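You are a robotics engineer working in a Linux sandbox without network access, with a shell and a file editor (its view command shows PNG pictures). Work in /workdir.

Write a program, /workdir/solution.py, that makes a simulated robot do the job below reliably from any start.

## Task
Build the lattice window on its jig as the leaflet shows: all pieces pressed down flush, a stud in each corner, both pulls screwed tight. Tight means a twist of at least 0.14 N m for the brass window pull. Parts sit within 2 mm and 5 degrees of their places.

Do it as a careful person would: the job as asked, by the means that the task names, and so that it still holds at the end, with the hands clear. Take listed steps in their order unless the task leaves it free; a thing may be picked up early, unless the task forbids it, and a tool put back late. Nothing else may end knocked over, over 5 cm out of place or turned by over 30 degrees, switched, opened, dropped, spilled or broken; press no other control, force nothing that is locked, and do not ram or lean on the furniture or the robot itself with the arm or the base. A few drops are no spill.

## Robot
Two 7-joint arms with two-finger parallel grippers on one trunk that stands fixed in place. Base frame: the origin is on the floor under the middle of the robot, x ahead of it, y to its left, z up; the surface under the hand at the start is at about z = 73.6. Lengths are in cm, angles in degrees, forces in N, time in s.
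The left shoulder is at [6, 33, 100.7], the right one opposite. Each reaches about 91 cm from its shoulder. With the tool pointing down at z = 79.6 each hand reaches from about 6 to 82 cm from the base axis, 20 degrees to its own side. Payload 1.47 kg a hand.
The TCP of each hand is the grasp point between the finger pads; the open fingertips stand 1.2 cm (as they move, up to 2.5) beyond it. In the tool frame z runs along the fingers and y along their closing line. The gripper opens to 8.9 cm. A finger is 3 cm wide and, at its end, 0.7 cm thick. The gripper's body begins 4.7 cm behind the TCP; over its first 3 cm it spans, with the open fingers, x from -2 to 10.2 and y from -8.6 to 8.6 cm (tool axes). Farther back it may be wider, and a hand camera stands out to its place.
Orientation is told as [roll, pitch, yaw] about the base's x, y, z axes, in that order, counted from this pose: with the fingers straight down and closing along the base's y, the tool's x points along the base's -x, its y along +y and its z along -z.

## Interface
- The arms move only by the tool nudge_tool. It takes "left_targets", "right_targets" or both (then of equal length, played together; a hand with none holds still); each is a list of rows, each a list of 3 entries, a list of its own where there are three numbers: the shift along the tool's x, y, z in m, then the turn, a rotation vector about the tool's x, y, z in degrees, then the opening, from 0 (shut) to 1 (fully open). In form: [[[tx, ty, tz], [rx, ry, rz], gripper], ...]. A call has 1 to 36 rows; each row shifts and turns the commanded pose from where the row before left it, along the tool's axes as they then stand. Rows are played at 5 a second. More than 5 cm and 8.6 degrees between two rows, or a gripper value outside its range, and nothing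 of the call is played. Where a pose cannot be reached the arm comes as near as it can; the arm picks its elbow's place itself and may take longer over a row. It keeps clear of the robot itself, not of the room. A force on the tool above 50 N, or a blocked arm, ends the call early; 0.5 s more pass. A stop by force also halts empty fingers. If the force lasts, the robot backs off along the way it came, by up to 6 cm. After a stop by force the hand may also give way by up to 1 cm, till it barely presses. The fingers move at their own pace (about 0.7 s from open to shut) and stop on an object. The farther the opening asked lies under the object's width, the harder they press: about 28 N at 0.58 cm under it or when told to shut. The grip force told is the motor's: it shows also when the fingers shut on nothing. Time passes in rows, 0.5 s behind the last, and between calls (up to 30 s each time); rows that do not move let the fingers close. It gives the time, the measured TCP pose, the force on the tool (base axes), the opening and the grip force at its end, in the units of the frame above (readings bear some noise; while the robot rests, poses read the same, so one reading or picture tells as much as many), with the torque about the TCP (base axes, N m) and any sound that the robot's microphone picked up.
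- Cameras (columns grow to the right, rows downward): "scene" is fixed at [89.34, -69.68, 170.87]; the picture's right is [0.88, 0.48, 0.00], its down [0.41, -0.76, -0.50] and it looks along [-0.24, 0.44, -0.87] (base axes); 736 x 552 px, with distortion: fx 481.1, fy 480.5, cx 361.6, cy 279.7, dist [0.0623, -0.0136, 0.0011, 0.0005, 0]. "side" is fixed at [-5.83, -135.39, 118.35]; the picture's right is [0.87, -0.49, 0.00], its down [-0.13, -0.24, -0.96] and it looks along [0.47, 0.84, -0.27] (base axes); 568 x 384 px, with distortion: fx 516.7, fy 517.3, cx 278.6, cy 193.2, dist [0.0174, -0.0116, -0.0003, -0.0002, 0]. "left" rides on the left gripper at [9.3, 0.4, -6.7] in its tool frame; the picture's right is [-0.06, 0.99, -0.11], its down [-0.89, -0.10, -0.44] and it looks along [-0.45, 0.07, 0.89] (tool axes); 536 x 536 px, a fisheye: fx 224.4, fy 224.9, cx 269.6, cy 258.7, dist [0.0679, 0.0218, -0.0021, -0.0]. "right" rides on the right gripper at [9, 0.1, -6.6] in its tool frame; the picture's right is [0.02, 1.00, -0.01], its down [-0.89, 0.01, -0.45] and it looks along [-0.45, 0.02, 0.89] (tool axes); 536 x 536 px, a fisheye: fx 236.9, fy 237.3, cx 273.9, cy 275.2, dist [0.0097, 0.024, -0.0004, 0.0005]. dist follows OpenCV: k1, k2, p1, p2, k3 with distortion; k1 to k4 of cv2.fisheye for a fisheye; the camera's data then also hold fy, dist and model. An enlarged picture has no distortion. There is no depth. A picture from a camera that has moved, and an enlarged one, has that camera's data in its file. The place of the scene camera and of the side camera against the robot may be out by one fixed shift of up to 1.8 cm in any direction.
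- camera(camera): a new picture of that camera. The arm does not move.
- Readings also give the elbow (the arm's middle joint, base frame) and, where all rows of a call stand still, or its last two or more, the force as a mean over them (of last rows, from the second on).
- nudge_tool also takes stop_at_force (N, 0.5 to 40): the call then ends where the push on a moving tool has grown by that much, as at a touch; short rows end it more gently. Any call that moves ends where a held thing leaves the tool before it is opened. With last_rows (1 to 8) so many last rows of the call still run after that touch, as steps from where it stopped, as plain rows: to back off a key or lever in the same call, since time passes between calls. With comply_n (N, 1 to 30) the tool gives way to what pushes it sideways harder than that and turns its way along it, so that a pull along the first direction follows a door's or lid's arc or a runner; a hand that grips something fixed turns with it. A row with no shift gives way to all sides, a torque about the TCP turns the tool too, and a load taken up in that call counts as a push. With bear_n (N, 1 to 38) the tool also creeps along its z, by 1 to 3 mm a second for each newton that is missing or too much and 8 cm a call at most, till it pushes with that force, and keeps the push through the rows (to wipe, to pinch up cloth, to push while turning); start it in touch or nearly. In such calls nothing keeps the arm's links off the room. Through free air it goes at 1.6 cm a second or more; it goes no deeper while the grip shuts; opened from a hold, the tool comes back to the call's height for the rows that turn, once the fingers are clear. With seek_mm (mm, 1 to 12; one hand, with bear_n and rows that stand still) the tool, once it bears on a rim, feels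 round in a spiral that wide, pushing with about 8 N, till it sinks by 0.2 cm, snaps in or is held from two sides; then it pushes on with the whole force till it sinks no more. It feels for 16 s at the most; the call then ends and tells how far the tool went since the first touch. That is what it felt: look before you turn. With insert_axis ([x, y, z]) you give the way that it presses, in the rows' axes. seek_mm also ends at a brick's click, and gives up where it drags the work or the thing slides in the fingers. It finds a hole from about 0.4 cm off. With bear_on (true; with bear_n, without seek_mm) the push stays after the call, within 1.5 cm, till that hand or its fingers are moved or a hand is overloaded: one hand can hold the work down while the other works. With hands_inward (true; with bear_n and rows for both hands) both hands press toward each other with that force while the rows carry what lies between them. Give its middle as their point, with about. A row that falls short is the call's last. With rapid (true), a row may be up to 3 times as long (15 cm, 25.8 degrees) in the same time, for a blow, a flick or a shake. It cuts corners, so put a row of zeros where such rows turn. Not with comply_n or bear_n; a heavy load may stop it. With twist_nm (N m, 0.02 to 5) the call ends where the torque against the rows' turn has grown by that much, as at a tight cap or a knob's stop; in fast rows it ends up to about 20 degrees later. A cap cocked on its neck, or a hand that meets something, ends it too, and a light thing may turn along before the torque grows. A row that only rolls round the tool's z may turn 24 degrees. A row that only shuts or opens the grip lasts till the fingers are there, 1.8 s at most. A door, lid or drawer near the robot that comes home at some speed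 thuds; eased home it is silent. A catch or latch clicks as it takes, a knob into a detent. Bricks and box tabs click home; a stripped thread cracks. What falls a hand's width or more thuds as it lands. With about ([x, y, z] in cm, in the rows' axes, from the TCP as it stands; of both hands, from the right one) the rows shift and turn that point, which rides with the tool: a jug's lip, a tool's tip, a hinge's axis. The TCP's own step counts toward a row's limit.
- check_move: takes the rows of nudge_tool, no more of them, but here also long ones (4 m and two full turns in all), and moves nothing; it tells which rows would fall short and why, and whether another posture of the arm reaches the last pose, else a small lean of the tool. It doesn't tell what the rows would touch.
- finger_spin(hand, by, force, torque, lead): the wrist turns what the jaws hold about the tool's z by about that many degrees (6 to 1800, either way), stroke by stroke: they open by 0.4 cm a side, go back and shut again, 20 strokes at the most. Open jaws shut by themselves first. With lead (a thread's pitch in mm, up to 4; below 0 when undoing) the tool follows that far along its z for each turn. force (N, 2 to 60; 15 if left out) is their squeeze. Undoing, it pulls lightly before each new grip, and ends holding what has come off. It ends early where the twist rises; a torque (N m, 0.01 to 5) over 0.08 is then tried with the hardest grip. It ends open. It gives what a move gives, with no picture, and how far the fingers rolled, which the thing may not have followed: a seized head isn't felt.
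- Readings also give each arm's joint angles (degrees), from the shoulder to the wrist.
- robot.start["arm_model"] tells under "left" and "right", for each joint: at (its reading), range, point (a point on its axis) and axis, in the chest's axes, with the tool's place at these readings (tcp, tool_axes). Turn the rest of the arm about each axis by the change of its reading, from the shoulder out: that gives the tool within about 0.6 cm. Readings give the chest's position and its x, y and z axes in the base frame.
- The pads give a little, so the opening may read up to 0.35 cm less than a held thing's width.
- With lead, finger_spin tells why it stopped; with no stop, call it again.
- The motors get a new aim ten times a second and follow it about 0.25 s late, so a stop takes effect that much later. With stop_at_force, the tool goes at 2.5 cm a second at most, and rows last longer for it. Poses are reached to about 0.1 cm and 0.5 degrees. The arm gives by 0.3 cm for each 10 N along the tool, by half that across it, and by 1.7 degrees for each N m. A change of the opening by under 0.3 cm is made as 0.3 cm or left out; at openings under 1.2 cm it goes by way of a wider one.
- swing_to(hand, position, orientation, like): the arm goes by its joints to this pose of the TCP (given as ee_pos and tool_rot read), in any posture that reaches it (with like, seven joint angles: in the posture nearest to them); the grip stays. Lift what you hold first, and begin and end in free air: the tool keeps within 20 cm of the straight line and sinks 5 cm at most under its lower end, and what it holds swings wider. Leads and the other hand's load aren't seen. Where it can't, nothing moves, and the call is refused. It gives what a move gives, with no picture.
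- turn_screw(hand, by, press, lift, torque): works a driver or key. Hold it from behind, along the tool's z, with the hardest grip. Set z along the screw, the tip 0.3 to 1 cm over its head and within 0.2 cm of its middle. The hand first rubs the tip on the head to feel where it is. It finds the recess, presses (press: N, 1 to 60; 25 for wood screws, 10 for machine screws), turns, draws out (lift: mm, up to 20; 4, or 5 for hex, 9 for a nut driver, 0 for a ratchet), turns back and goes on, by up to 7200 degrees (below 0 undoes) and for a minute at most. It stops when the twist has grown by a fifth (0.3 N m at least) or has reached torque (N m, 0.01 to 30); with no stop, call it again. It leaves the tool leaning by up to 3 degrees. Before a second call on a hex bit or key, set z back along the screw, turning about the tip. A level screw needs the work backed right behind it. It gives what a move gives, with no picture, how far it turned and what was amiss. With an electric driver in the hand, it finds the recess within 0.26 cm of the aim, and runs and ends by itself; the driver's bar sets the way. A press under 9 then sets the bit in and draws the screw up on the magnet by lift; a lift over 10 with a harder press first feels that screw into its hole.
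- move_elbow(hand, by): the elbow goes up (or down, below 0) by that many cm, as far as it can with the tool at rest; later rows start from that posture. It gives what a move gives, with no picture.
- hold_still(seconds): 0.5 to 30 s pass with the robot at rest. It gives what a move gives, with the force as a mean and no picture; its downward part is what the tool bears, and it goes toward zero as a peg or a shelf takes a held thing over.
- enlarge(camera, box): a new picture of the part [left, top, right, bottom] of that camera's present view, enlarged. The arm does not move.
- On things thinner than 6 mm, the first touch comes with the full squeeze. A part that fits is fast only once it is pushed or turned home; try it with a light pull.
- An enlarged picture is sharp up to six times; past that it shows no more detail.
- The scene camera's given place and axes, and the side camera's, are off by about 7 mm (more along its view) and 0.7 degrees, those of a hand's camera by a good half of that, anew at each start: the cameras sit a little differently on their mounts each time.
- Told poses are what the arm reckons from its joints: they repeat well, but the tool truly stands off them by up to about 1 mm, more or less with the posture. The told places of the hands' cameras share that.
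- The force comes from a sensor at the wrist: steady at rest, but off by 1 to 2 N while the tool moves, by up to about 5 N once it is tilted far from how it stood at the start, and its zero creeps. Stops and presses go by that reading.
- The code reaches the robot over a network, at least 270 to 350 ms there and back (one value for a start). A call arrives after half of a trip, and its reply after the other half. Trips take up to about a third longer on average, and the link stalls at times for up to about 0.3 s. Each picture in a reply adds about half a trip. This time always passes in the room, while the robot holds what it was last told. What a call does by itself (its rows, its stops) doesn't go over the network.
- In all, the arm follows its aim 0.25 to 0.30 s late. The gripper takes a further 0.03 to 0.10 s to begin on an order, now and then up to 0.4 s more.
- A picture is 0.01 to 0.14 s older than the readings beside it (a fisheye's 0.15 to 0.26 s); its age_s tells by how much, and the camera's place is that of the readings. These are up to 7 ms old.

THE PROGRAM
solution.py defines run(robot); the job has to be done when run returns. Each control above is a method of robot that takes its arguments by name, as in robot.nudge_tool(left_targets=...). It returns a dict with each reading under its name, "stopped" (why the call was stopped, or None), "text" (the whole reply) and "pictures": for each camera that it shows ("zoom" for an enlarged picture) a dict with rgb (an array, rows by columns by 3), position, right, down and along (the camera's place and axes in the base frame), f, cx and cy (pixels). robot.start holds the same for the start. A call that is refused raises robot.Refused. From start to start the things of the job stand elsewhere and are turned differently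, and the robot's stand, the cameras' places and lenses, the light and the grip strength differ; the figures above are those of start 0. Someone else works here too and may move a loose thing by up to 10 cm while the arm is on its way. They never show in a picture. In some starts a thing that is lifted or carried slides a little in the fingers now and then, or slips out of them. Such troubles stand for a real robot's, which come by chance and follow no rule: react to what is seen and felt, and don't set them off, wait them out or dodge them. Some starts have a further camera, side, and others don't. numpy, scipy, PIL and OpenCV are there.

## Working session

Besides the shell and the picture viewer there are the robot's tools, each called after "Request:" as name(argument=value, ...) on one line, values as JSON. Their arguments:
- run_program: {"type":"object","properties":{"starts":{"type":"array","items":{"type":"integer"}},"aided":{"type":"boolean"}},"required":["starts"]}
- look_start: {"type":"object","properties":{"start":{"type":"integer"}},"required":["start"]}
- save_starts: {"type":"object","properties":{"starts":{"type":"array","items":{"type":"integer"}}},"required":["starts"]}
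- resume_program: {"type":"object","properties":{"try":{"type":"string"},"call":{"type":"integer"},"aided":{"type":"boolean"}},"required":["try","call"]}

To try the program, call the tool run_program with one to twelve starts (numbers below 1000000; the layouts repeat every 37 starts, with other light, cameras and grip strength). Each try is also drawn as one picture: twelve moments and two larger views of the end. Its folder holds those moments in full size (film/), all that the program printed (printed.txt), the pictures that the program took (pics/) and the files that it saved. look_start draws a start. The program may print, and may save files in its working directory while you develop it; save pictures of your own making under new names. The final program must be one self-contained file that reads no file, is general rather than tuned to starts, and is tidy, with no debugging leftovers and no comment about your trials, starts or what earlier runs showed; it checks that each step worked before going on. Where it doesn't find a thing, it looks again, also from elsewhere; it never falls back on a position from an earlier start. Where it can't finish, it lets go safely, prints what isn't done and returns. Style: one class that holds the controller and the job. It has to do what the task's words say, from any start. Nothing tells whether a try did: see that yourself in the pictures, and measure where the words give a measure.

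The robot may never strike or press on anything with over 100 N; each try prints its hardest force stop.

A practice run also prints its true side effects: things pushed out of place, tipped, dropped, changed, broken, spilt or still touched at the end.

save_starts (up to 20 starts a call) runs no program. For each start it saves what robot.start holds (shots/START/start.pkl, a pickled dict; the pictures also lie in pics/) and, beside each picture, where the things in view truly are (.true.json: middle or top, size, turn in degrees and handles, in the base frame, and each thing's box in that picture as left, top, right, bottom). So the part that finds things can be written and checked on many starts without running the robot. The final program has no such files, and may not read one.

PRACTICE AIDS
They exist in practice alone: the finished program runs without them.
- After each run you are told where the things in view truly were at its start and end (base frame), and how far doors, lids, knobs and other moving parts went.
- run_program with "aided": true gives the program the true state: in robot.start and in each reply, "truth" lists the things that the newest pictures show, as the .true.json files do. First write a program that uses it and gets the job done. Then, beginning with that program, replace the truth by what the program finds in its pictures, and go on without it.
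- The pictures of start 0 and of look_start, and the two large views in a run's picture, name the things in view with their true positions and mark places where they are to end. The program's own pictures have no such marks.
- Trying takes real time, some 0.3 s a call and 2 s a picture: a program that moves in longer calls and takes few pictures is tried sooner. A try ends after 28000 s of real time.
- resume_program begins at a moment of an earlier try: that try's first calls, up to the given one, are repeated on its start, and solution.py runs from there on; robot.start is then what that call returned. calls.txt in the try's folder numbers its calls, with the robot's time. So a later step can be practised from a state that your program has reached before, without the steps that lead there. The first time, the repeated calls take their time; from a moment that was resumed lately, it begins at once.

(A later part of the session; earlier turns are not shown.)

View /workdir/runs/002_start0/pics/001_zoom.png

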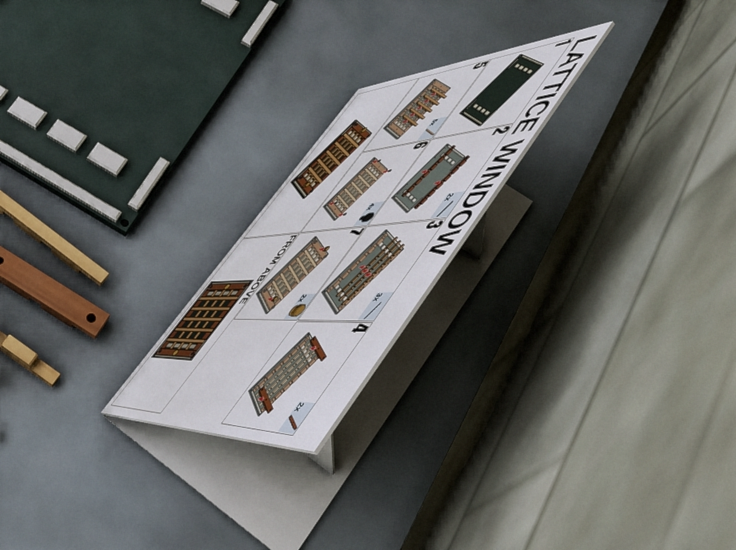

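View /workdir/runs/002_start0/pics/002_zoom.png

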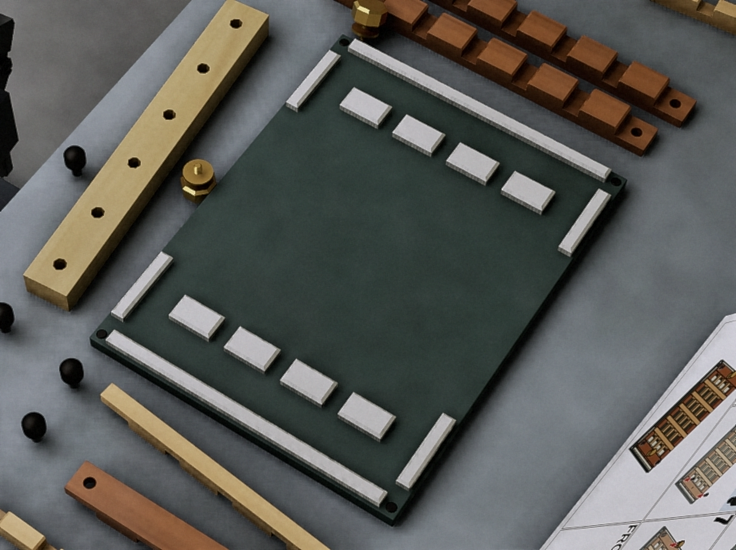

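View /workdir/runs/002_start0/pics/003_zoom.png

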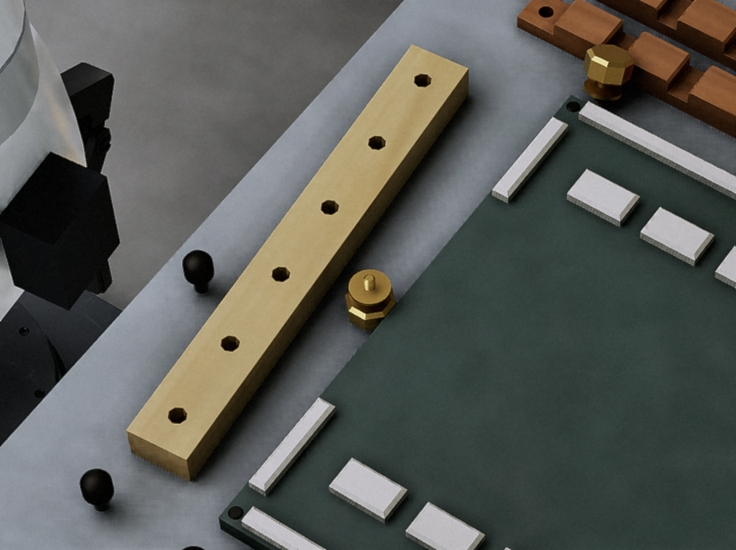

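View /workdir/runs/002_start0/pics/008_zoom.png

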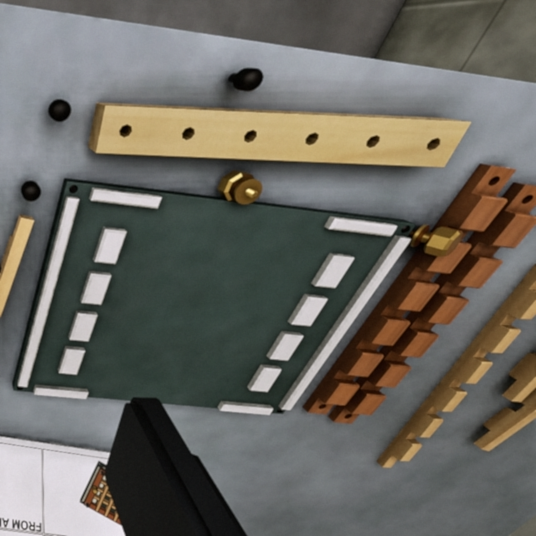

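```bash
cd /workdir; cat > solution.py <<'EOF'
import numpy as np
def run(robot):
    for box in ([380,55,620,300],[420,70,540,160],[480,110,610,220],[385,120,505,220],[440,160,560,290],[190,190,330,300],[300,280,460,400]):
        r = robot.enlarge(camera="scene", box=box)
EOF
python3 - <<'EOF'
import json,pickle
for i in range(20):
    seen={}
    for c in ('scene','left','right','side'):
        try: t=json.load(open(f'/workdir/shots/{i}/pics/000_{c}.true.json'))
        except Exception as e: continue
        for th in t['things']:
            seen[(th['name'],tuple(th['centre']))]=th
    d=pickle.load(open(f'/workdir/shots/{i}/start.pkl','rb'))
    print(i,len(seen),list(d['pictures']),d['left_ee_pos'],d['right_ee_pos'],d['chest position'],d['pictures']['scene']['position'])
    ab={'long frame piece':'LF','long lattice bar':'LB','short frame piece':'SF','short lattice bar':'SB','iron corner stud':'st'}
    print('   ',' '.join(f"{ab.get(k[0],k[0])}({k[1][0]:.0f},{k[1][1]:.0f},{v['yaw']:.0f}{',t%d'%v['tilt'] if v['tilt'] else ''})" for k,v in sorted(seen.items(),key=lambda a:a[0][1][1])), set(v['foot_top_z'][0] for v in seen.values()))
EOF
```

```text
0 16 ['scene', 'right', 'left', 'side'] [50.33, 10.41, 103.34] [52.08, -34.77, 101.85] [0.0, 0.0, 100.7] [ 89.34 -69.68 170.87]
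    SF(59,-64,-165) SB(52,-55,11) LB(61,-49,-2) SB(62,-45,2) LB(63,-40,172) SF(68,-35,174) st(53,-33,-83) SB(67,-30,168) st(54,-28,179) st(47,-26,175) st(44,-13,21) LF(66,11,-6) LF(67,15,-6) LB(75,24,-1) SB(66,32,-4) SB(75,36,163) {73.6}
1 16 ['scene', 'right', 'left', 'side'] [45.76, 6.93, 101.0] [35.23, -30.02, 109.81] [0.0, 0.0, 100.69] [ 20.5  -99.29 148.19]
    SB(53,-69,-155) LB(56,-61,174) SB(60,-57,-4) SB(53,-52,-2) st(54,-48,-127) SB(57,-44,-1) LF(59,-38,173) SF(57,-33,168) st(51,-12,-134) st(48,7,-138) SF(69,8,-10) st(49,11,-31) SB(61,15,172) LB(77,16,-11) LB(63,24,-8) LF(65,34,-6) {74.8}
2 16 ['scene', 'right', 'left', 'side'] [43.62, 15.46, 105.19] [43.55, -15.73, 99.79] [-0.0, 0.0, 100.69] [ 13.61 -81.16 136.96]
    SB(54,-54,-178) SB(66,-47,0) SB(68,-43,-4) SB(68,-37,9) LB(59,-32,174) SF(61,-26,-1) SF(56,-20,6) st(49,-12,6) st(49,2,49) st(46,16,-1) LF(62,19,-6) st(41,25,-61) LF(59,26,4) LB(60,31,3) SB(57,35,176) LB(65,42,-7) {73.0}
3 16 ['scene', 'right', 'left', 'side'] [38.23, 8.37, 108.3] [48.81, -30.55, 99.77] [0.0, 0.01, 100.7] [ -0.94  57.53 204.65]
    SB(52,-59,174) SB(50,-51,10) LB(67,-44,7) SB(67,-38,-6) LB(63,-34,-4) LF(58,-27,-179) LB(60,-22,179) st(44,4,-71) st(54,13,132) LF(70,20,-10) st(51,22,-47) st(47,22,-74) SF(65,26,-7) SB(71,28,-8) SB(65,34,-18) SF(75,48,-8) {74.7}
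4 16 ['scene', 'right', 'left', 'side'] [45.77, 6.49, 100.72] [45.15, -38.13, 105.57] [0.0, 0.01, 100.69] [ 27.3  -91.26 148.01]
    SB(54,-65,-164) SB(65,-53,-11) LB(68,-50,171) SB(66,-44,-4) SB(65,-40,-5) SB(61,-35,-174) SF(61,-30,172) st(48,-12,0) st(57,-6,-7) st(48,3,20) st(52,10,-136) LF(72,10,-9) LB(70,15,171) SF(64,21,-1) LB(69,26,-13) LF(78,37,23) {74.2}
5 16 ['scene', 'right', 'left', 'side'] [44.53, 12.51, 98.64] [40.42, -22.48, 108.59] [-0.0, 0.01, 100.71] [  46.73 -114.65  145.97]
    SB(58,-74,-26) LF(55,-58,-3) LB(50,-51,165) SF(48,-46,169) SB(53,-40,-180) LB(50,-37,179) SB(53,-32,173) st(35,-17,102) st(35,-11,-7) SF(54,7,-172) st(56,12,141) SB(57,15,-177) st(40,17,159) LB(61,21,2) LF(56,29,-13) SB(68,34,-29) {74.1}
6 16 ['scene', 'right', 'left', 'side'] [45.94, 18.09, 104.08] [45.2, -28.5, 100.25] [-0.02, 0.0, 100.7] [ 23.95 -78.86 203.38]
    SB(60,-58,-7) LF(61,-41,35) SB(42,-35,-75) SB(55,-31,-4) SF(56,-24,-2) SB(36,-24,-83) SB(62,-17,-6) st(45,-4,-70) st(36,-2,-140) st(35,18,-22) st(56,22,-140,t152) SF(49,22,-167) LF(53,30,1) LB(55,37,-4) LB(59,43,3) LB(56,50,2) {73.9, 74.2}
7 16 ['scene', 'right', 'left', 'side'] [44.06, 14.16, 100.39] [59.84, -23.64, 98.44] [-0.01, 0.0, 100.7] [105.86 -58.96 158.8 ]
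    LB(68,-47,177) SB(74,-42,11) SB(66,-39,5) SF(72,-32,-6) SB(61,-27,-6) SF(66,-19,0) SB(67,-15,175) st(50,-11,99) st(56,-8,-60) st(57,-0,7) st(48,14,-146) LF(72,25,5) LF(62,32,10) SB(62,36,7) LB(62,43,-2) LB(64,54,-12) {74.4}
8 16 ['scene', 'right', 'left', 'side'] [47.22, 64.05, 101.58] [32.32, -63.19, 105.49] [-0.01, -0.0, 100.71] [  17.14 -105.01  188.91]
    LF(66,-59,142) SB(69,-48,-11) SB(67,-41,-6) LB(70,-38,175) SB(71,-34,-1) st(55,-30,111) SB(73,-29,174) SB(68,-22,180) st(60,-10,-36) st(53,-4,-9) st(54,14,144) LB(70,18,170) LF(68,24,170) LB(68,32,-17) SF(76,35,167) SF(72,44,-169) {73.4}
9 16 ['scene', 'right', 'left', 'side'] [46.27, 1.21, 102.71] [45.16, -45.46, 104.3] [0.0, 0.0, 100.7] [ 69.42 -71.27 171.81]
    SF(70,-61,-179) LF(70,-56,5) LB(84,-47,-166) SB(63,-41,-17) SB(64,-37,160) SB(45,-36,88) SB(63,-27,-174) st(53,-22,-90) st(52,-12,-77) st(48,10,10) LB(66,11,-177) LB(68,17,-168) st(50,18,-26) LF(62,24,-179) SB(62,28,-2) SF(60,33,-7) {74.8}
10 16 ['scene', 'right', 'left', 'side'] [41.58, 33.52, 105.13] [49.23, -8.36, 103.89] [0.01, -0.0, 100.71] [  82.82 -104.85  176.9 ]
    SB(76,-45,160) LB(75,-38,1) SB(68,-32,6) SF(68,-27,179) SB(73,-23,-8) SB(73,-16,-173) st(56,-13,-107) SF(72,-11,15) st(48,-3,93) st(49,6,35) st(55,16,174) LF(65,30,8) LF(63,35,10) SB(63,41,-175) LB(76,50,-171) LB(71,58,165) {73.6}
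11 16 ['scene', 'right', 'left', 'side'] [40.56, 22.29, 104.4] [50.1, -21.85, 100.07] [-0.01, -0.02, 100.69] [ 78.03  55.32 155.51]
    SB(54,-57,179) LB(55,-49,-11) SB(66,-47,175) SB(57,-42,6) SB(59,-38,3) LB(66,-31,-7) st(54,-27,117) SF(59,-23,-12) st(38,-10,154) st(38,-2,43) st(37,13,73) LF(52,19,2) LF(52,25,-175) LB(55,29,7) SB(62,34,8) SF(53,36,12) {73.2}
12 16 ['scene', 'right', 'left', 'side'] [48.29, 33.51, 100.68] [44.34, -13.37, 99.88] [0.0, -0.01, 100.69] [ 27.69 -98.55 175.81]
    LB(60,-47,-5) LF(65,-41,-9) LB(66,-36,178) SB(58,-32,0) st(60,-27,-95) SB(63,-23,2) SF(59,-18,0) LF(65,-12,-179) st(54,4,-76) st(44,9,-106) st(52,22,128) SB(73,28,-174) LB(61,32,1) SB(63,37,180) SB(62,42,-172) SF(58,49,178) {73.9}
13 16 ['scene', 'right', 'left', 'side'] [40.47, 22.43, 107.8] [43.63, -15.66, 105.71] [-0.02, 0.02, 100.71] [ 28.68 -86.68 149.77]
    SF(64,-56,-23) LB(74,-47,-171) SB(78,-41,-1) SB(66,-36,-5) LB(73,-32,175) SB(67,-26,3) st(50,-20,-16) SB(68,-20,-177) st(47,-3,-34) st(55,11,98) st(48,16,93) SB(66,18,11) LF(61,23,5) SF(59,30,-3) LF(66,35,2) LB(62,50,22) {73.0}
14 16 ['scene', 'right', 'left', 'side'] [39.12, 24.74, 108.82] [49.68, -10.75, 101.98] [0.01, 0.01, 100.69] [  30.91 -114.85  171.29]
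    LB(61,-54,166) SB(64,-47,2) LB(61,-40,173) SF(73,-33,-171) SF(66,-30,-172) SB(70,-24,1) LF(63,-19,-167) st(48,-14,-79) st(66,-14,40) st(44,-6,161) st(51,5,-155) SB(60,22,-174) LF(60,27,-6) SB(68,34,-173) SB(64,38,-177) LB(60,50,-170) {73.9}
15 16 ['scene', 'right', 'left', 'side'] [48.92, 3.08, 102.56] [46.13, -44.47, 100.1] [-0.0, 0.01, 100.7] [  80.82 -135.11  160.86]
    LB(53,-70,-173) LF(58,-65,1) SB(52,-58,-11) SB(55,-54,-7) SB(61,-50,-1) SF(58,-42,-2) st(39,-36,-41) SF(56,-34,1) st(39,-19,17) st(47,-19,-59) SB(54,6,175) SB(60,12,-177) LB(59,17,1) st(42,18,144) LB(58,21,-1) LF(57,35,171) {73.8}
16 16 ['scene', 'right', 'left', 'side'] [36.66, 13.89, 107.56] [52.27, -30.44, 103.23] [0.01, -0.02, 100.69] [ 83.79 -87.   147.7 ]
    SB(69,-56,178) LB(68,-45,-167) SF(68,-40,-174) st(68,-35,-39) LB(50,-32,91) SB(81,-29,9) LB(70,-25,-169) SF(66,-20,16) st(54,-16,-175) st(48,-5,117) st(50,25,76) LF(68,25,0) LF(64,30,0) SB(67,34,2) SB(68,40,-2) SB(72,53,-160) {74.3}
17 16 ['scene', 'right', 'left', 'side'] [43.87, 14.69, 101.78] [49.19, -24.89, 101.73] [0.01, -0.0, 100.72] [  15.1  -117.23  173.89]
    LB(58,-66,-9) SB(62,-58,14) SF(77,-52,-11) SB(60,-46,6) SF(64,-41,178) st(46,-40,-77) st(49,-36,-22) SB(63,-36,173) SB(58,-30,170) st(44,-16,42) st(46,-12,21) LF(62,8,-3) LB(64,17,169) SB(64,23,163) LF(66,32,-4) LB(72,42,12) {73.8}
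18 16 ['scene', 'right', 'left', 'side'] [40.95, 21.51, 102.84] [50.79, -21.12, 99.33] [0.0, -0.01, 100.7] [  42.61 -122.91  159.16]
    SB(70,-54,-2) SB(59,-47,9) SF(55,-41,-175) LF(58,-35,179) SB(64,-32,0) LB(65,-28,-6) st(52,-21,-79) SB(66,-19,4) st(44,-13,-140) st(45,-6,67) st(43,12,-79) SB(57,20,-173) LF(62,25,-4) LB(64,31,2) SF(67,35,177) LB(69,50,34) {73.6}
19 16 ['scene', 'right', 'left', 'side'] [41.38, 20.72, 102.4] [36.6, -13.89, 109.32] [-0.0, -0.01, 100.7] [ 31.37 -72.77 155.65]
    SB(76,-48,4) LB(77,-38,177) SB(69,-32,-1) SB(70,-26,11) SB(65,-22,6) SF(50,-20,-91) SB(66,-17,-5) st(61,-11,-6) st(53,4,177) st(67,27,-63) LF(61,32,-7) st(52,37,-22) SF(73,42,-166) LB(58,45,3) LF(64,51,-180) LB(59,62,12) {74.9}
```

Request:
run_program(starts=[2], aided=true)

```text
start 2: the program ran to its end; ended at 3 s after 7 calls; force stops 0; side effects: none; picture: runs/003_start2/film.png
truly, at the start (base frame, cm): long frame piece middle [62.2, 19.2, 73.9], turned -6.0 degrees; long frame piece middle [59.0, 26.4, 73.9], turned 4.0 degrees; long lattice bar middle [60.3, 30.8, 73.9], turned 3.0 degrees; long lattice bar middle [58.8, -32.0, 73.9], turned 174.0 degrees; long lattice bar middle [65.1, 41.7, 73.9], turned -7.0 degrees; short frame piece middle [55.9, -19.9, 73.9], turned 6.0 degrees; short frame piece middle [60.9, -25.8, 73.9], turned -1.0 degrees; short lattice bar middle [57.0, 35.4, 73.9], turned 176.0 degrees; short lattice bar middle [67.5, -37.4, 73.9], turned 9.0 degrees; short lattice bar middle [54.2, -54.0, 73.9], turned -178.0 degrees; short lattice bar middle [67.8, -43.0, 73.9], turned -4.0 degrees; short lattice bar middle [65.6, -47.1, 73.9], turned 0.0 degrees; iron corner stud middle [48.6, 2.4, 74.5], turned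 49.0 degrees; iron corner stud middle [46.2, 15.7, 74.5], turned -1.0 degrees; iron corner stud middle [48.9, -12.2, 74.5], turned 6.0 degrees; iron corner stud middle [41.0, 25.2, 74.5], turned -61.0 degrees
truly, at the end (base frame, cm): long frame piece middle [62.2, 19.2, 73.9], turned -6.0 degrees; long frame piece middle [59.0, 26.4, 73.9], turned 4.0 degrees; long lattice bar middle [60.3, 30.8, 73.9], turned 3.0 degrees; long lattice bar middle [58.8, -32.0, 73.9], turned 174.0 degrees; long lattice bar middle [65.1, 41.7, 73.9], turned -7.0 degrees; short frame piece middle [55.9, -19.9, 73.9], turned 6.0 degrees; short frame piece middle [60.9, -25.8, 73.9], turned -1.0 degrees; short lattice bar middle [57.0, 35.4, 73.9], turned 176.0 degrees; short lattice bar middle [67.5, -37.4, 73.9], turned 9.0 degrees; short lattice bar middle [54.2, -54.0, 73.9], turned -178.0 degrees; short lattice bar middle [67.8, -43.0, 73.9], turned -4.0 degrees; short lattice bar middle [65.6, -47.1, 73.9], turned 0.0 degrees; iron corner stud middle [48.6, 2.4, 74.5], turned 49.0 degrees; iron corner stud middle [46.2, 15.7, 74.5], turned -1.0 degrees; iron corner stud middle [48.9, -12.2, 74.5], turned 6.0 degrees; iron corner stud middle [41.0, 25.2, 74.5], turned -61.0 degrees
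```

```bash
cd /workdir; cat > mont.py <<'EOF'
import sys
from PIL import Image
def mont(files,out,cols=2,scale=1.0):
    ims=[Image.open(f).convert('RGB') if isinstance(f,str) else Image.fromarray(f) for f in files]
    ims=[im.resize((int(im.width*scale),int(im.height*scale)),Image.LANCZOS) for im in ims]
    w=max(i.width for i in ims);h=max(i.height for i in ims)
    W=Image.new('RGB',(w*cols,h*((len(ims)+cols-1)//cols)))
    for i,im in enumerate(ims): W.paste(im,((i%cols)*w,(i//cols)*h))
    W.save(out)
if __name__=='__main__':
    mont(sys.argv[4:],sys.argv[1],int(sys.argv[2]),float(sys.argv[3]))
EOF
python3 mont.py m1.png 2 1 runs/003_start2/pics/00[2-7]_zoom.png
```

```text
(no output)
```

View /workdir/m1.png

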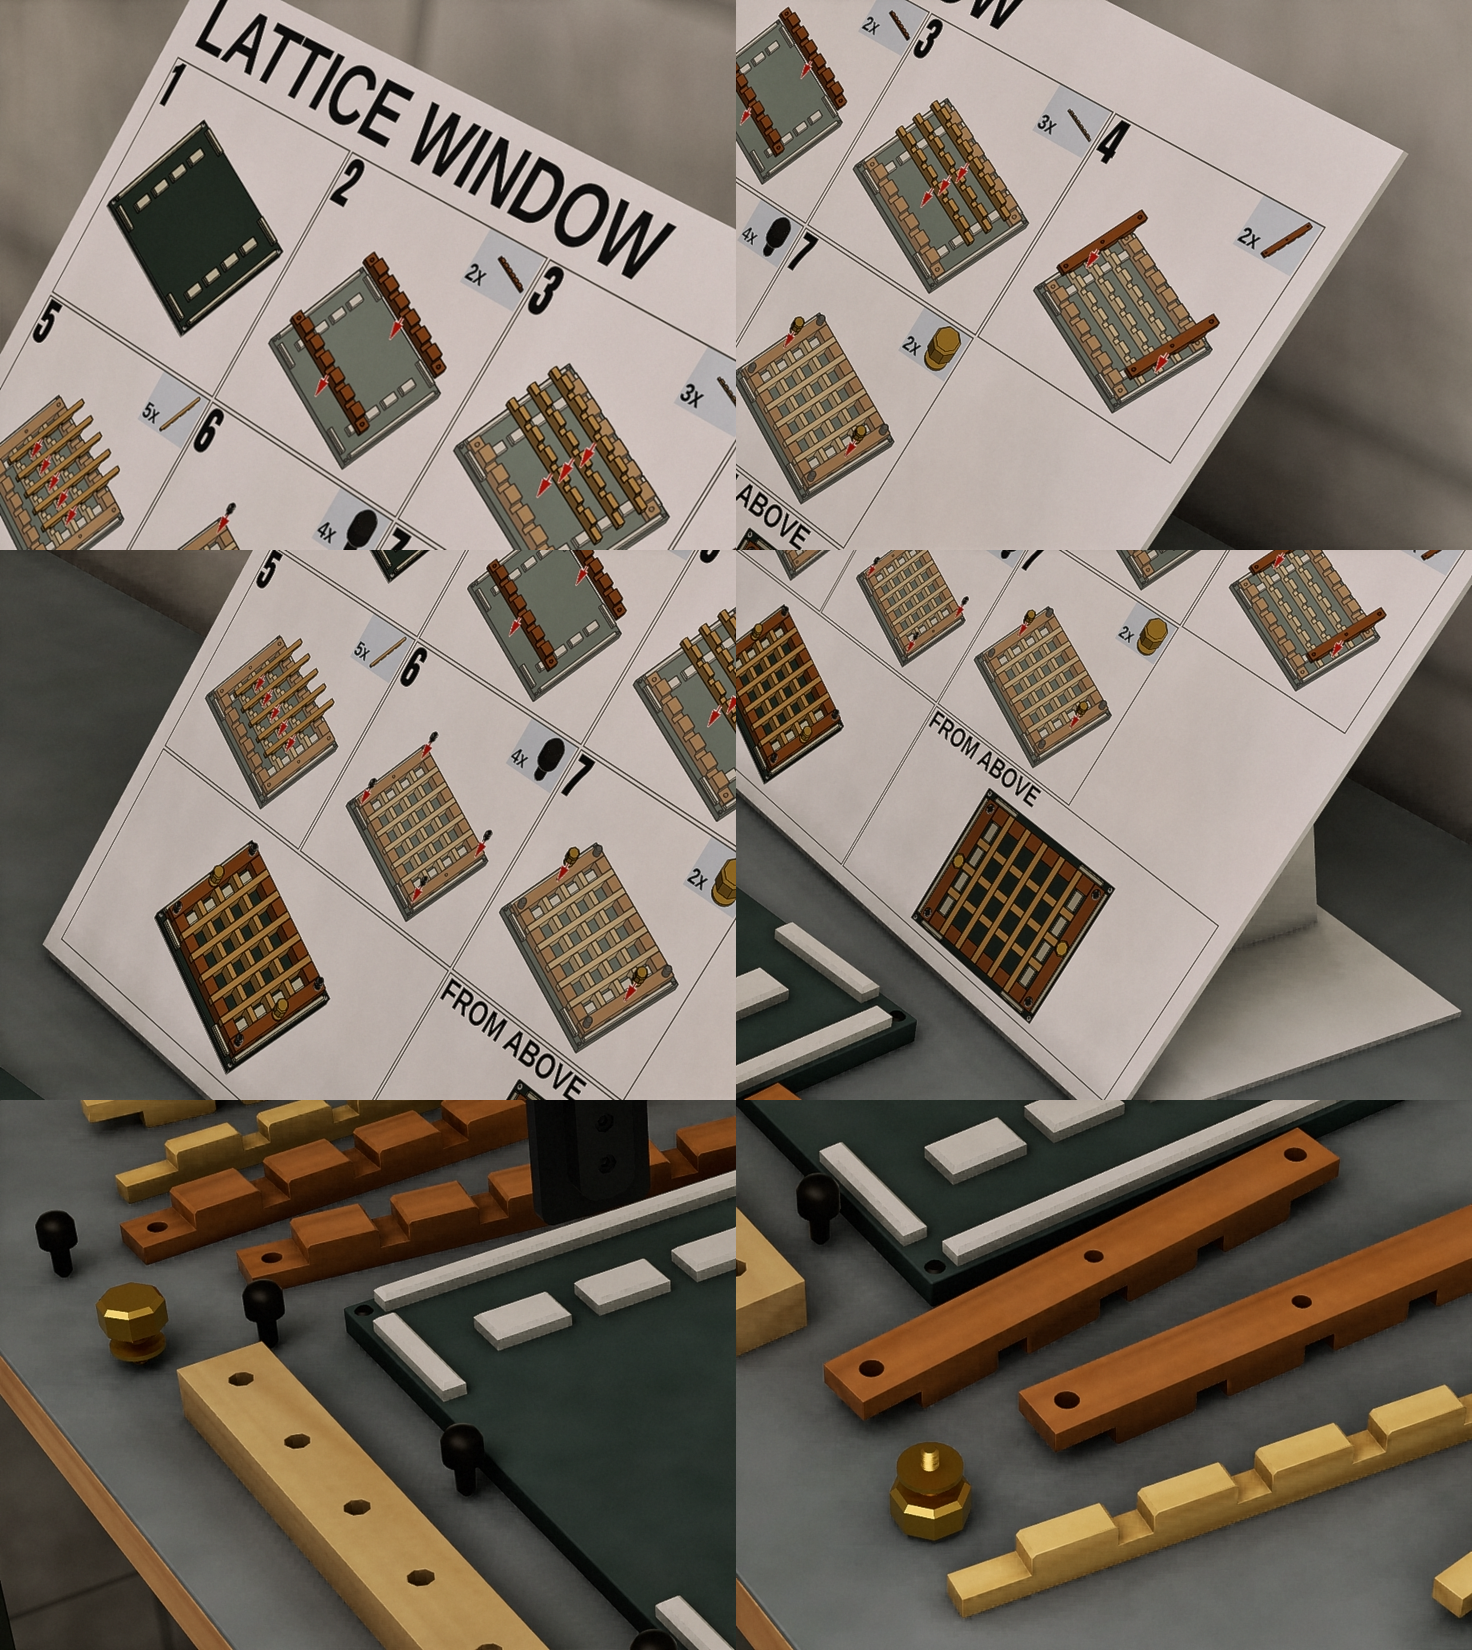

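```bash
cd /workdir; cat > cam.py <<'EOF'
import numpy as np, cv2, json, pickle
from PIL import Image
def load(path):
    p=json.load(open(path.replace('.png','.json'))); p['rgb']=np.array(Image.open(path).convert('RGB')); return p
def project(p,P):
    P=np.asarray(P,float); R=np.array([p['right'],p['down'],p['along']])
    c=(P-np.array(p['position']))@R.T
    x,y,z=c[...,0],c[...,1],c[...,2]
    m=p.get('model'); fx=p['f']; fy=p.get('fy',fx)
    if m=='fisheye':
        r=np.hypot(x,y)+1e-12; th=np.arctan2(r,z); k=p['dist']; t2=th*th
        d=th*(1+t2*(k[0]+t2*(k[1]+t2*(k[2]+t2*k[3]))))
        u,v=x/r*d,y/r*d
    else:
        z=np.where(z>1e-3,z,1e-3); u,v=x/z,y/z
        if m=='radial':
            k1,k2,p1,p2,k3=p['dist']; r2=u*u+v*v; s=1+r2*(k1+r2*(k2+r2*k3))
            u,v=u*s+2*p1*u*v+p2*(r2+2*u*u), v*s+p1*(r2+2*v*v)+2*p2*u*v
    return np.stack([u*fx+p['cx'],v*fy+p['cy']],-1)
def ortho(p,z,x0,x1,y0,y1,res):
    xs=np.arange(x1,x0,-res); ys=np.arange(y1,y0,-res)
    X,Y=np.meshgrid(xs,ys,indexing='ij')
    uv=project(p,np.stack([X,Y,np.full_like(X,z)],-1)).astype(np.float32)
    return cv2.remap(p['rgb'],uv[...,0],uv[...,1],cv2.INTER_CUBIC)
EOF
python3 - <<'EOF'
import sys; sys.path.insert(0,'/workdir')
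from cam import *; from mont import mont
ims=[]
for i in range(20):
    p=load(f'/workdir/shots/{i}/pics/000_scene.png')
    uv=project(p,[[x,y,74] for x in(35,75) for y in(-40,35)])
    c=uv.mean(0); 
    im=Image.fromarray(p['rgb']).crop((c[0]-150,c[1]-130,c[0]+150,c[1]+130))
    a=np.array(im); cv2.putText(a,str(i),(5,20),0,0.7,(255,255,0),2); ims.append(a)
mont(ims,'/workdir/m1.png',5,1.3)
EOF
```

```text
(no output)
```

View /workdir/m1.png

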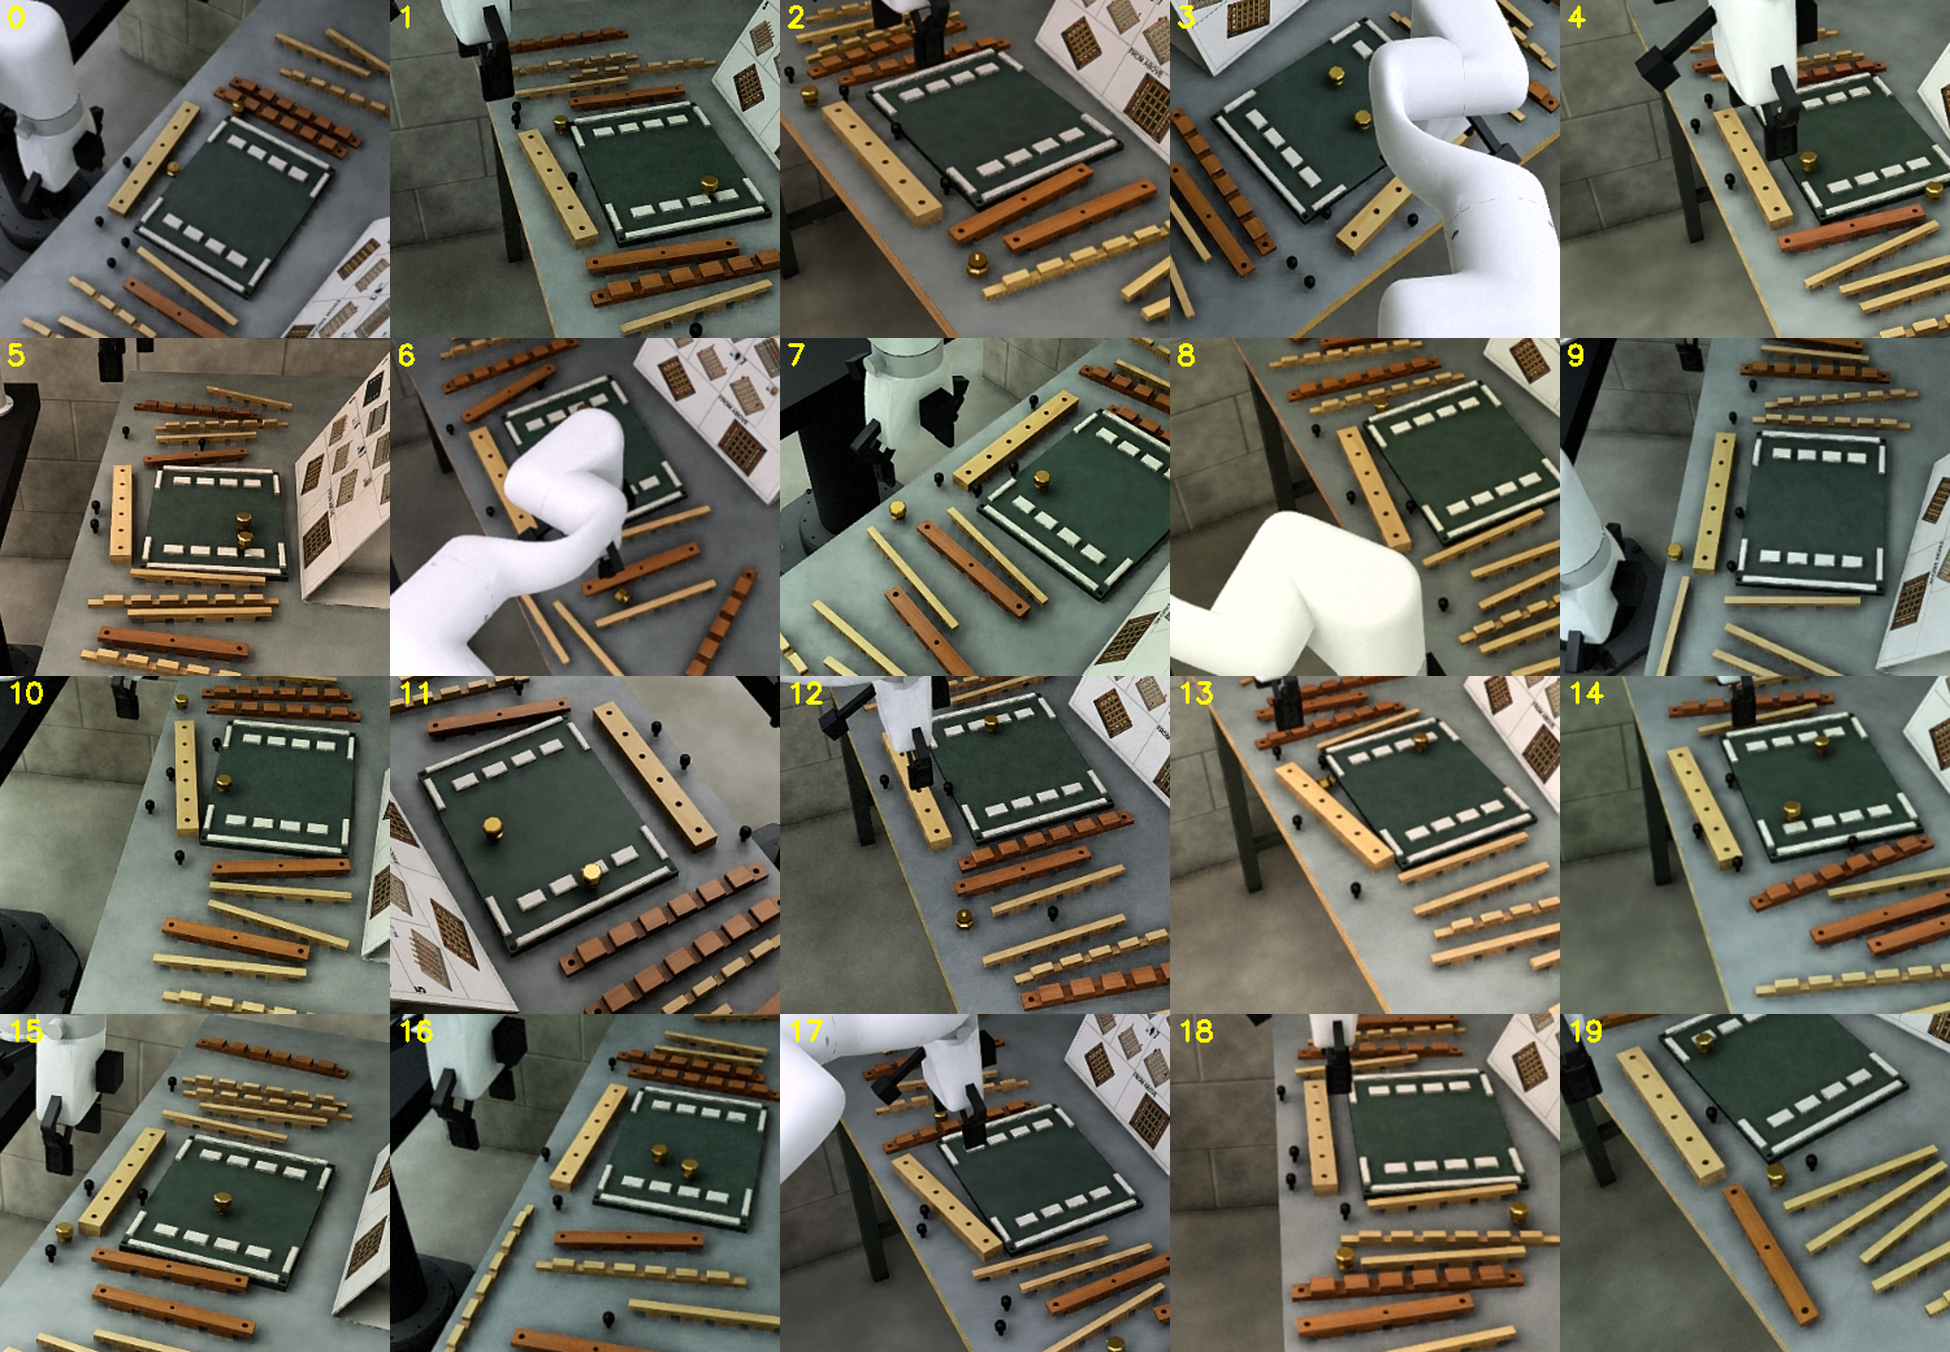

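```bash
cd /workdir; cat > jigpos.py <<'EOF'
from cam import *
from mont import mont
ims=[]
for i in range(20):
    p=load(f'/workdir/shots/{i}/pics/000_scene.png')
    t=json.load(open(f'/workdir/shots/{i}/pics/000_scene.true.json'))
    z=t['things'][0]['foot_top_z'][0]
    o=ortho(p,z+1.2,25,100,-80,80,0.25)
    f=o.astype(float); g=cv2.GaussianBlur(f,(0,0),1)
    ref=np.median(g[60:200,100:540].reshape(-1,3),0); n=g/ref
    m=((n[...,1]>n[...,0]*1.12)&(n.mean(2)<0.7)&(n.mean(2)>0.15)).astype(np.uint8)
    m=cv2.morphologyEx(m,cv2.MORPH_OPEN,np.ones((3,3)));m=cv2.morphologyEx(m,cv2.MORPH_CLOSE,np.ones((9,9)))
    k,l,s,c=cv2.connectedComponentsWithStats(m); j=1+np.argmax(s[1:,4])
    (cx,cy),(w,h),a=cv2.minAreaRect(np.argwhere(l==j)[:,::-1].astype(np.float32))
    print(i,round(100-cy*.25,1),round(80-cx*.25,1),round(w*.25,1),round(h*.25,1),round((a+45)%90-45,1))
    for sy in (33,-33): cv2.circle(o,(int((80-sy)*4),int((100-6)*4)),int(71*4),(255,0,0),1)
    cv2.putText(o,str(i),(5,20),0,0.7,(255,255,0),2)
    ims.append(o)
mont([ims[i] for i in (7,8,9,10,16,19)],'m1.png',2,1)
EOF
python3 jigpos.py
```

```text
0 66.2 -9.5 29.8 24.4 5.6
1 64.2 -16.9 31.3 25.5 7.6
2 60.7 -2.4 25.0 32.7 -1.1
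3 63.6 -1.4 32.0 25.1 3.5
4 70.2 -11.7 30.9 24.9 2.9
5 59.5 -14.9 29.1 24.1 6.6
6 88.4 49.9 23.2 35.2 0.0
7 69.7 7.4 25.7 32.7 -1.5
8 73.9 -5.9 32.8 25.4 1.3
9 66.1 -8.8 24.7 31.5 -1.2
10 67.0 7.6 26.2 33.7 -3.0
11 61.2 -4.9 23.0 23.3 -1.4
12 65.5 6.1 25.8 31.4 -1.3
13 67.6 -1.9 24.8 31.8 -4.5
14 67.2 1.8 25.3 32.6 -2.2
15 62.7 -14.9 32.2 25.2 5.0
16 69.9 -0.6 25.6 31.4 -2.4
17 63.6 -12.3 33.0 25.0 1.4
18 66.9 3.2 25.2 30.0 0.0
19 66.0 6.9 24.9 32.6 -5.6
```

View /workdir/m1.png

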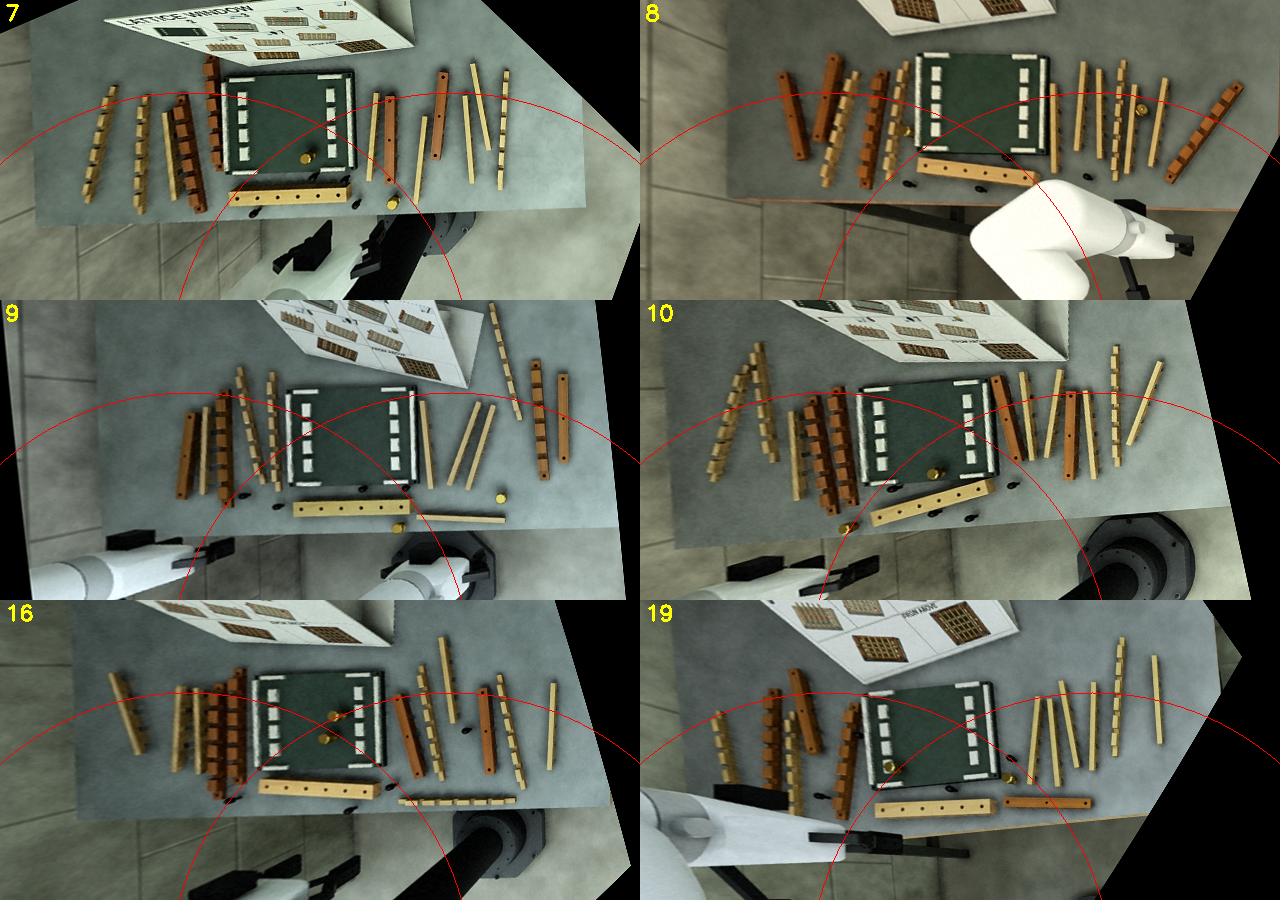

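```bash
cd /workdir; cat > explib.py <<'EOF'
import numpy as np, cv2, pickle
from scipy.spatial.transform import Rotation as Rot
R0=np.diag([-1.,1,-1])
def rpy(r,p,y): return Rot.from_euler('xyz',[r,p,y],degrees=True).as_matrix()@R0
class X:
    def __init__(s,robot):
        s.r=robot; s.last=robot.start; s.grip={h:min(1,robot.start[h+'_width']/8.88) for h in('left','right')}
    def pose(s,h): return np.array(s.last[h+'_ee_pos']), rpy(*s.last[h+'_tool_rot'])
    def show(s,h,tag=''):
        l=s.last; print(tag,l['clock'],h,l[h+'_ee_pos'],l[h+'_tool_rot'],'F',l[h+'_contact_force'],'T',l[h+'_wrist_torque'],'w',l[h+'_width'],l[h+'_grasp_force'],'q',l[h+'_joint angles'],l['stopped'],[ (k,l[k]) for k in l if not k.startswith(('left','right','chest')) and k not in('text','clock','stopped','pictures','truth')])
    def rows(s,h,p,R,step=4,astep=8):
        p0,Ra=s.pose(h); R=Ra if R is None else R
        rv=Rot.from_matrix(Ra.T@R).as_rotvec(); d=np.array(p)-p0
        n=max(1,int(np.ceil(max(np.linalg.norm(d)/step,np.degrees(np.linalg.norm(rv))/astep))))
        return [[((Ra@Rot.from_rotvec(rv*i/n).as_matrix()).T@d/n/100).tolist(),np.degrees(rv/n).tolist(),s.grip[h]] for i in range(n)]
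    def go(s,h,p,R=None,step=4,still=0,tag='go',**kw):
        rows=s.rows(h,p,R,step)+[[[0,0,0],[0,0,0],s.grip[h]]]*still
        s.last=s.r.nudge_tool(**{h+'_targets':rows},**kw); s.show(h,tag)
    def rel(s,h,d,**kw): s.go(h,s.pose(h)[0]+d,None,**kw)
    def roll(s,h,a):
        n=int(np.ceil(abs(a)/20)); s.last=s.r.nudge_tool(**{h+'_targets':[[[0,0,0],[0,0,a/n],s.grip[h]]]*n}); s.show(h,'roll')
    def jaw(s,h,w,n=1):
        s.grip[h]=w/8.9; s.last=s.r.nudge_tool(**{h+'_targets':[[[0,0,0],[0,0,0],s.grip[h]]]*n}); s.show(h,'jaw')
EOF
cat explib.py > solution.py; cat >> solution.py <<'EOF'
def run(robot):
    x=X(robot); h='right'
    x.go('left',[40,35,105],rpy(0,0,60))
    x.roll(h,180)
    for i in range(3): x.jaw(h,8.9,2)
    for p,R in (([56,-9,95],rpy(0,25,180)),([58,-15,85],rpy(0,25,180)),([58,-2,85],rpy(0,25,180)),([64,-12,90],rpy(0,10,-90)),([64,-6,90],rpy(0,0,90)),([48,-8,86],rpy(0,25,180)),([58,-38,88],rpy(0,25,180)),([58,8,88],rpy(0,25,180))):
        x.go(h,p,R); x.jaw(h,8.9,2); x.go(h,p,R,still=2)
        r=robot.camera(camera=h)
        r=robot.enlarge(camera=h,box=[108,80,428,400])
    print(r['text'])
    x.go(h,[62,-10,80],rpy(0,0,180))
    for w in (0,1.2,2.4,4,6,8.9):
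        x.jaw(h,w)
        x.go(h,[62,-10,74],rpy(0,0,180),step=0.2,stop_at_force=3,tag='touch')
        if w==0: print(x.last['text'])
        x.jaw(h,w,3)
        x.go(h,[62,-10,78.5],rpy(0,0,180))
    x.jaw(h,0); robot.camera(camera=h)
    x.go(h,[62,-10,74],rpy(0,0,180),step=0.2,stop_at_force=20,tag='touch')
    for i in range(3): x.jaw(h,0,3)
    x.rel(h,[0,0,-0.3],still=2)
    for i in range(3): x.jaw(h,0,3)
    x.go(h,[62,-10,80],rpy(0,0,180))
    for X_ in (72,73,74,75,76):
        print(X_,robot.check_move(right_targets=x.rows(h,[X_,-10,79],rpy(0,0,180)))['text'])
    r=robot.check_move(right_targets=x.rows(h,[84,-10,79],rpy(0,25,180)));print(r)
    robot.enlarge(camera='side',box=[200,130,340,250])
    robot.enlarge(camera='scene',box=[300,140,480,300])
EOF
```

```text
(no output)
```

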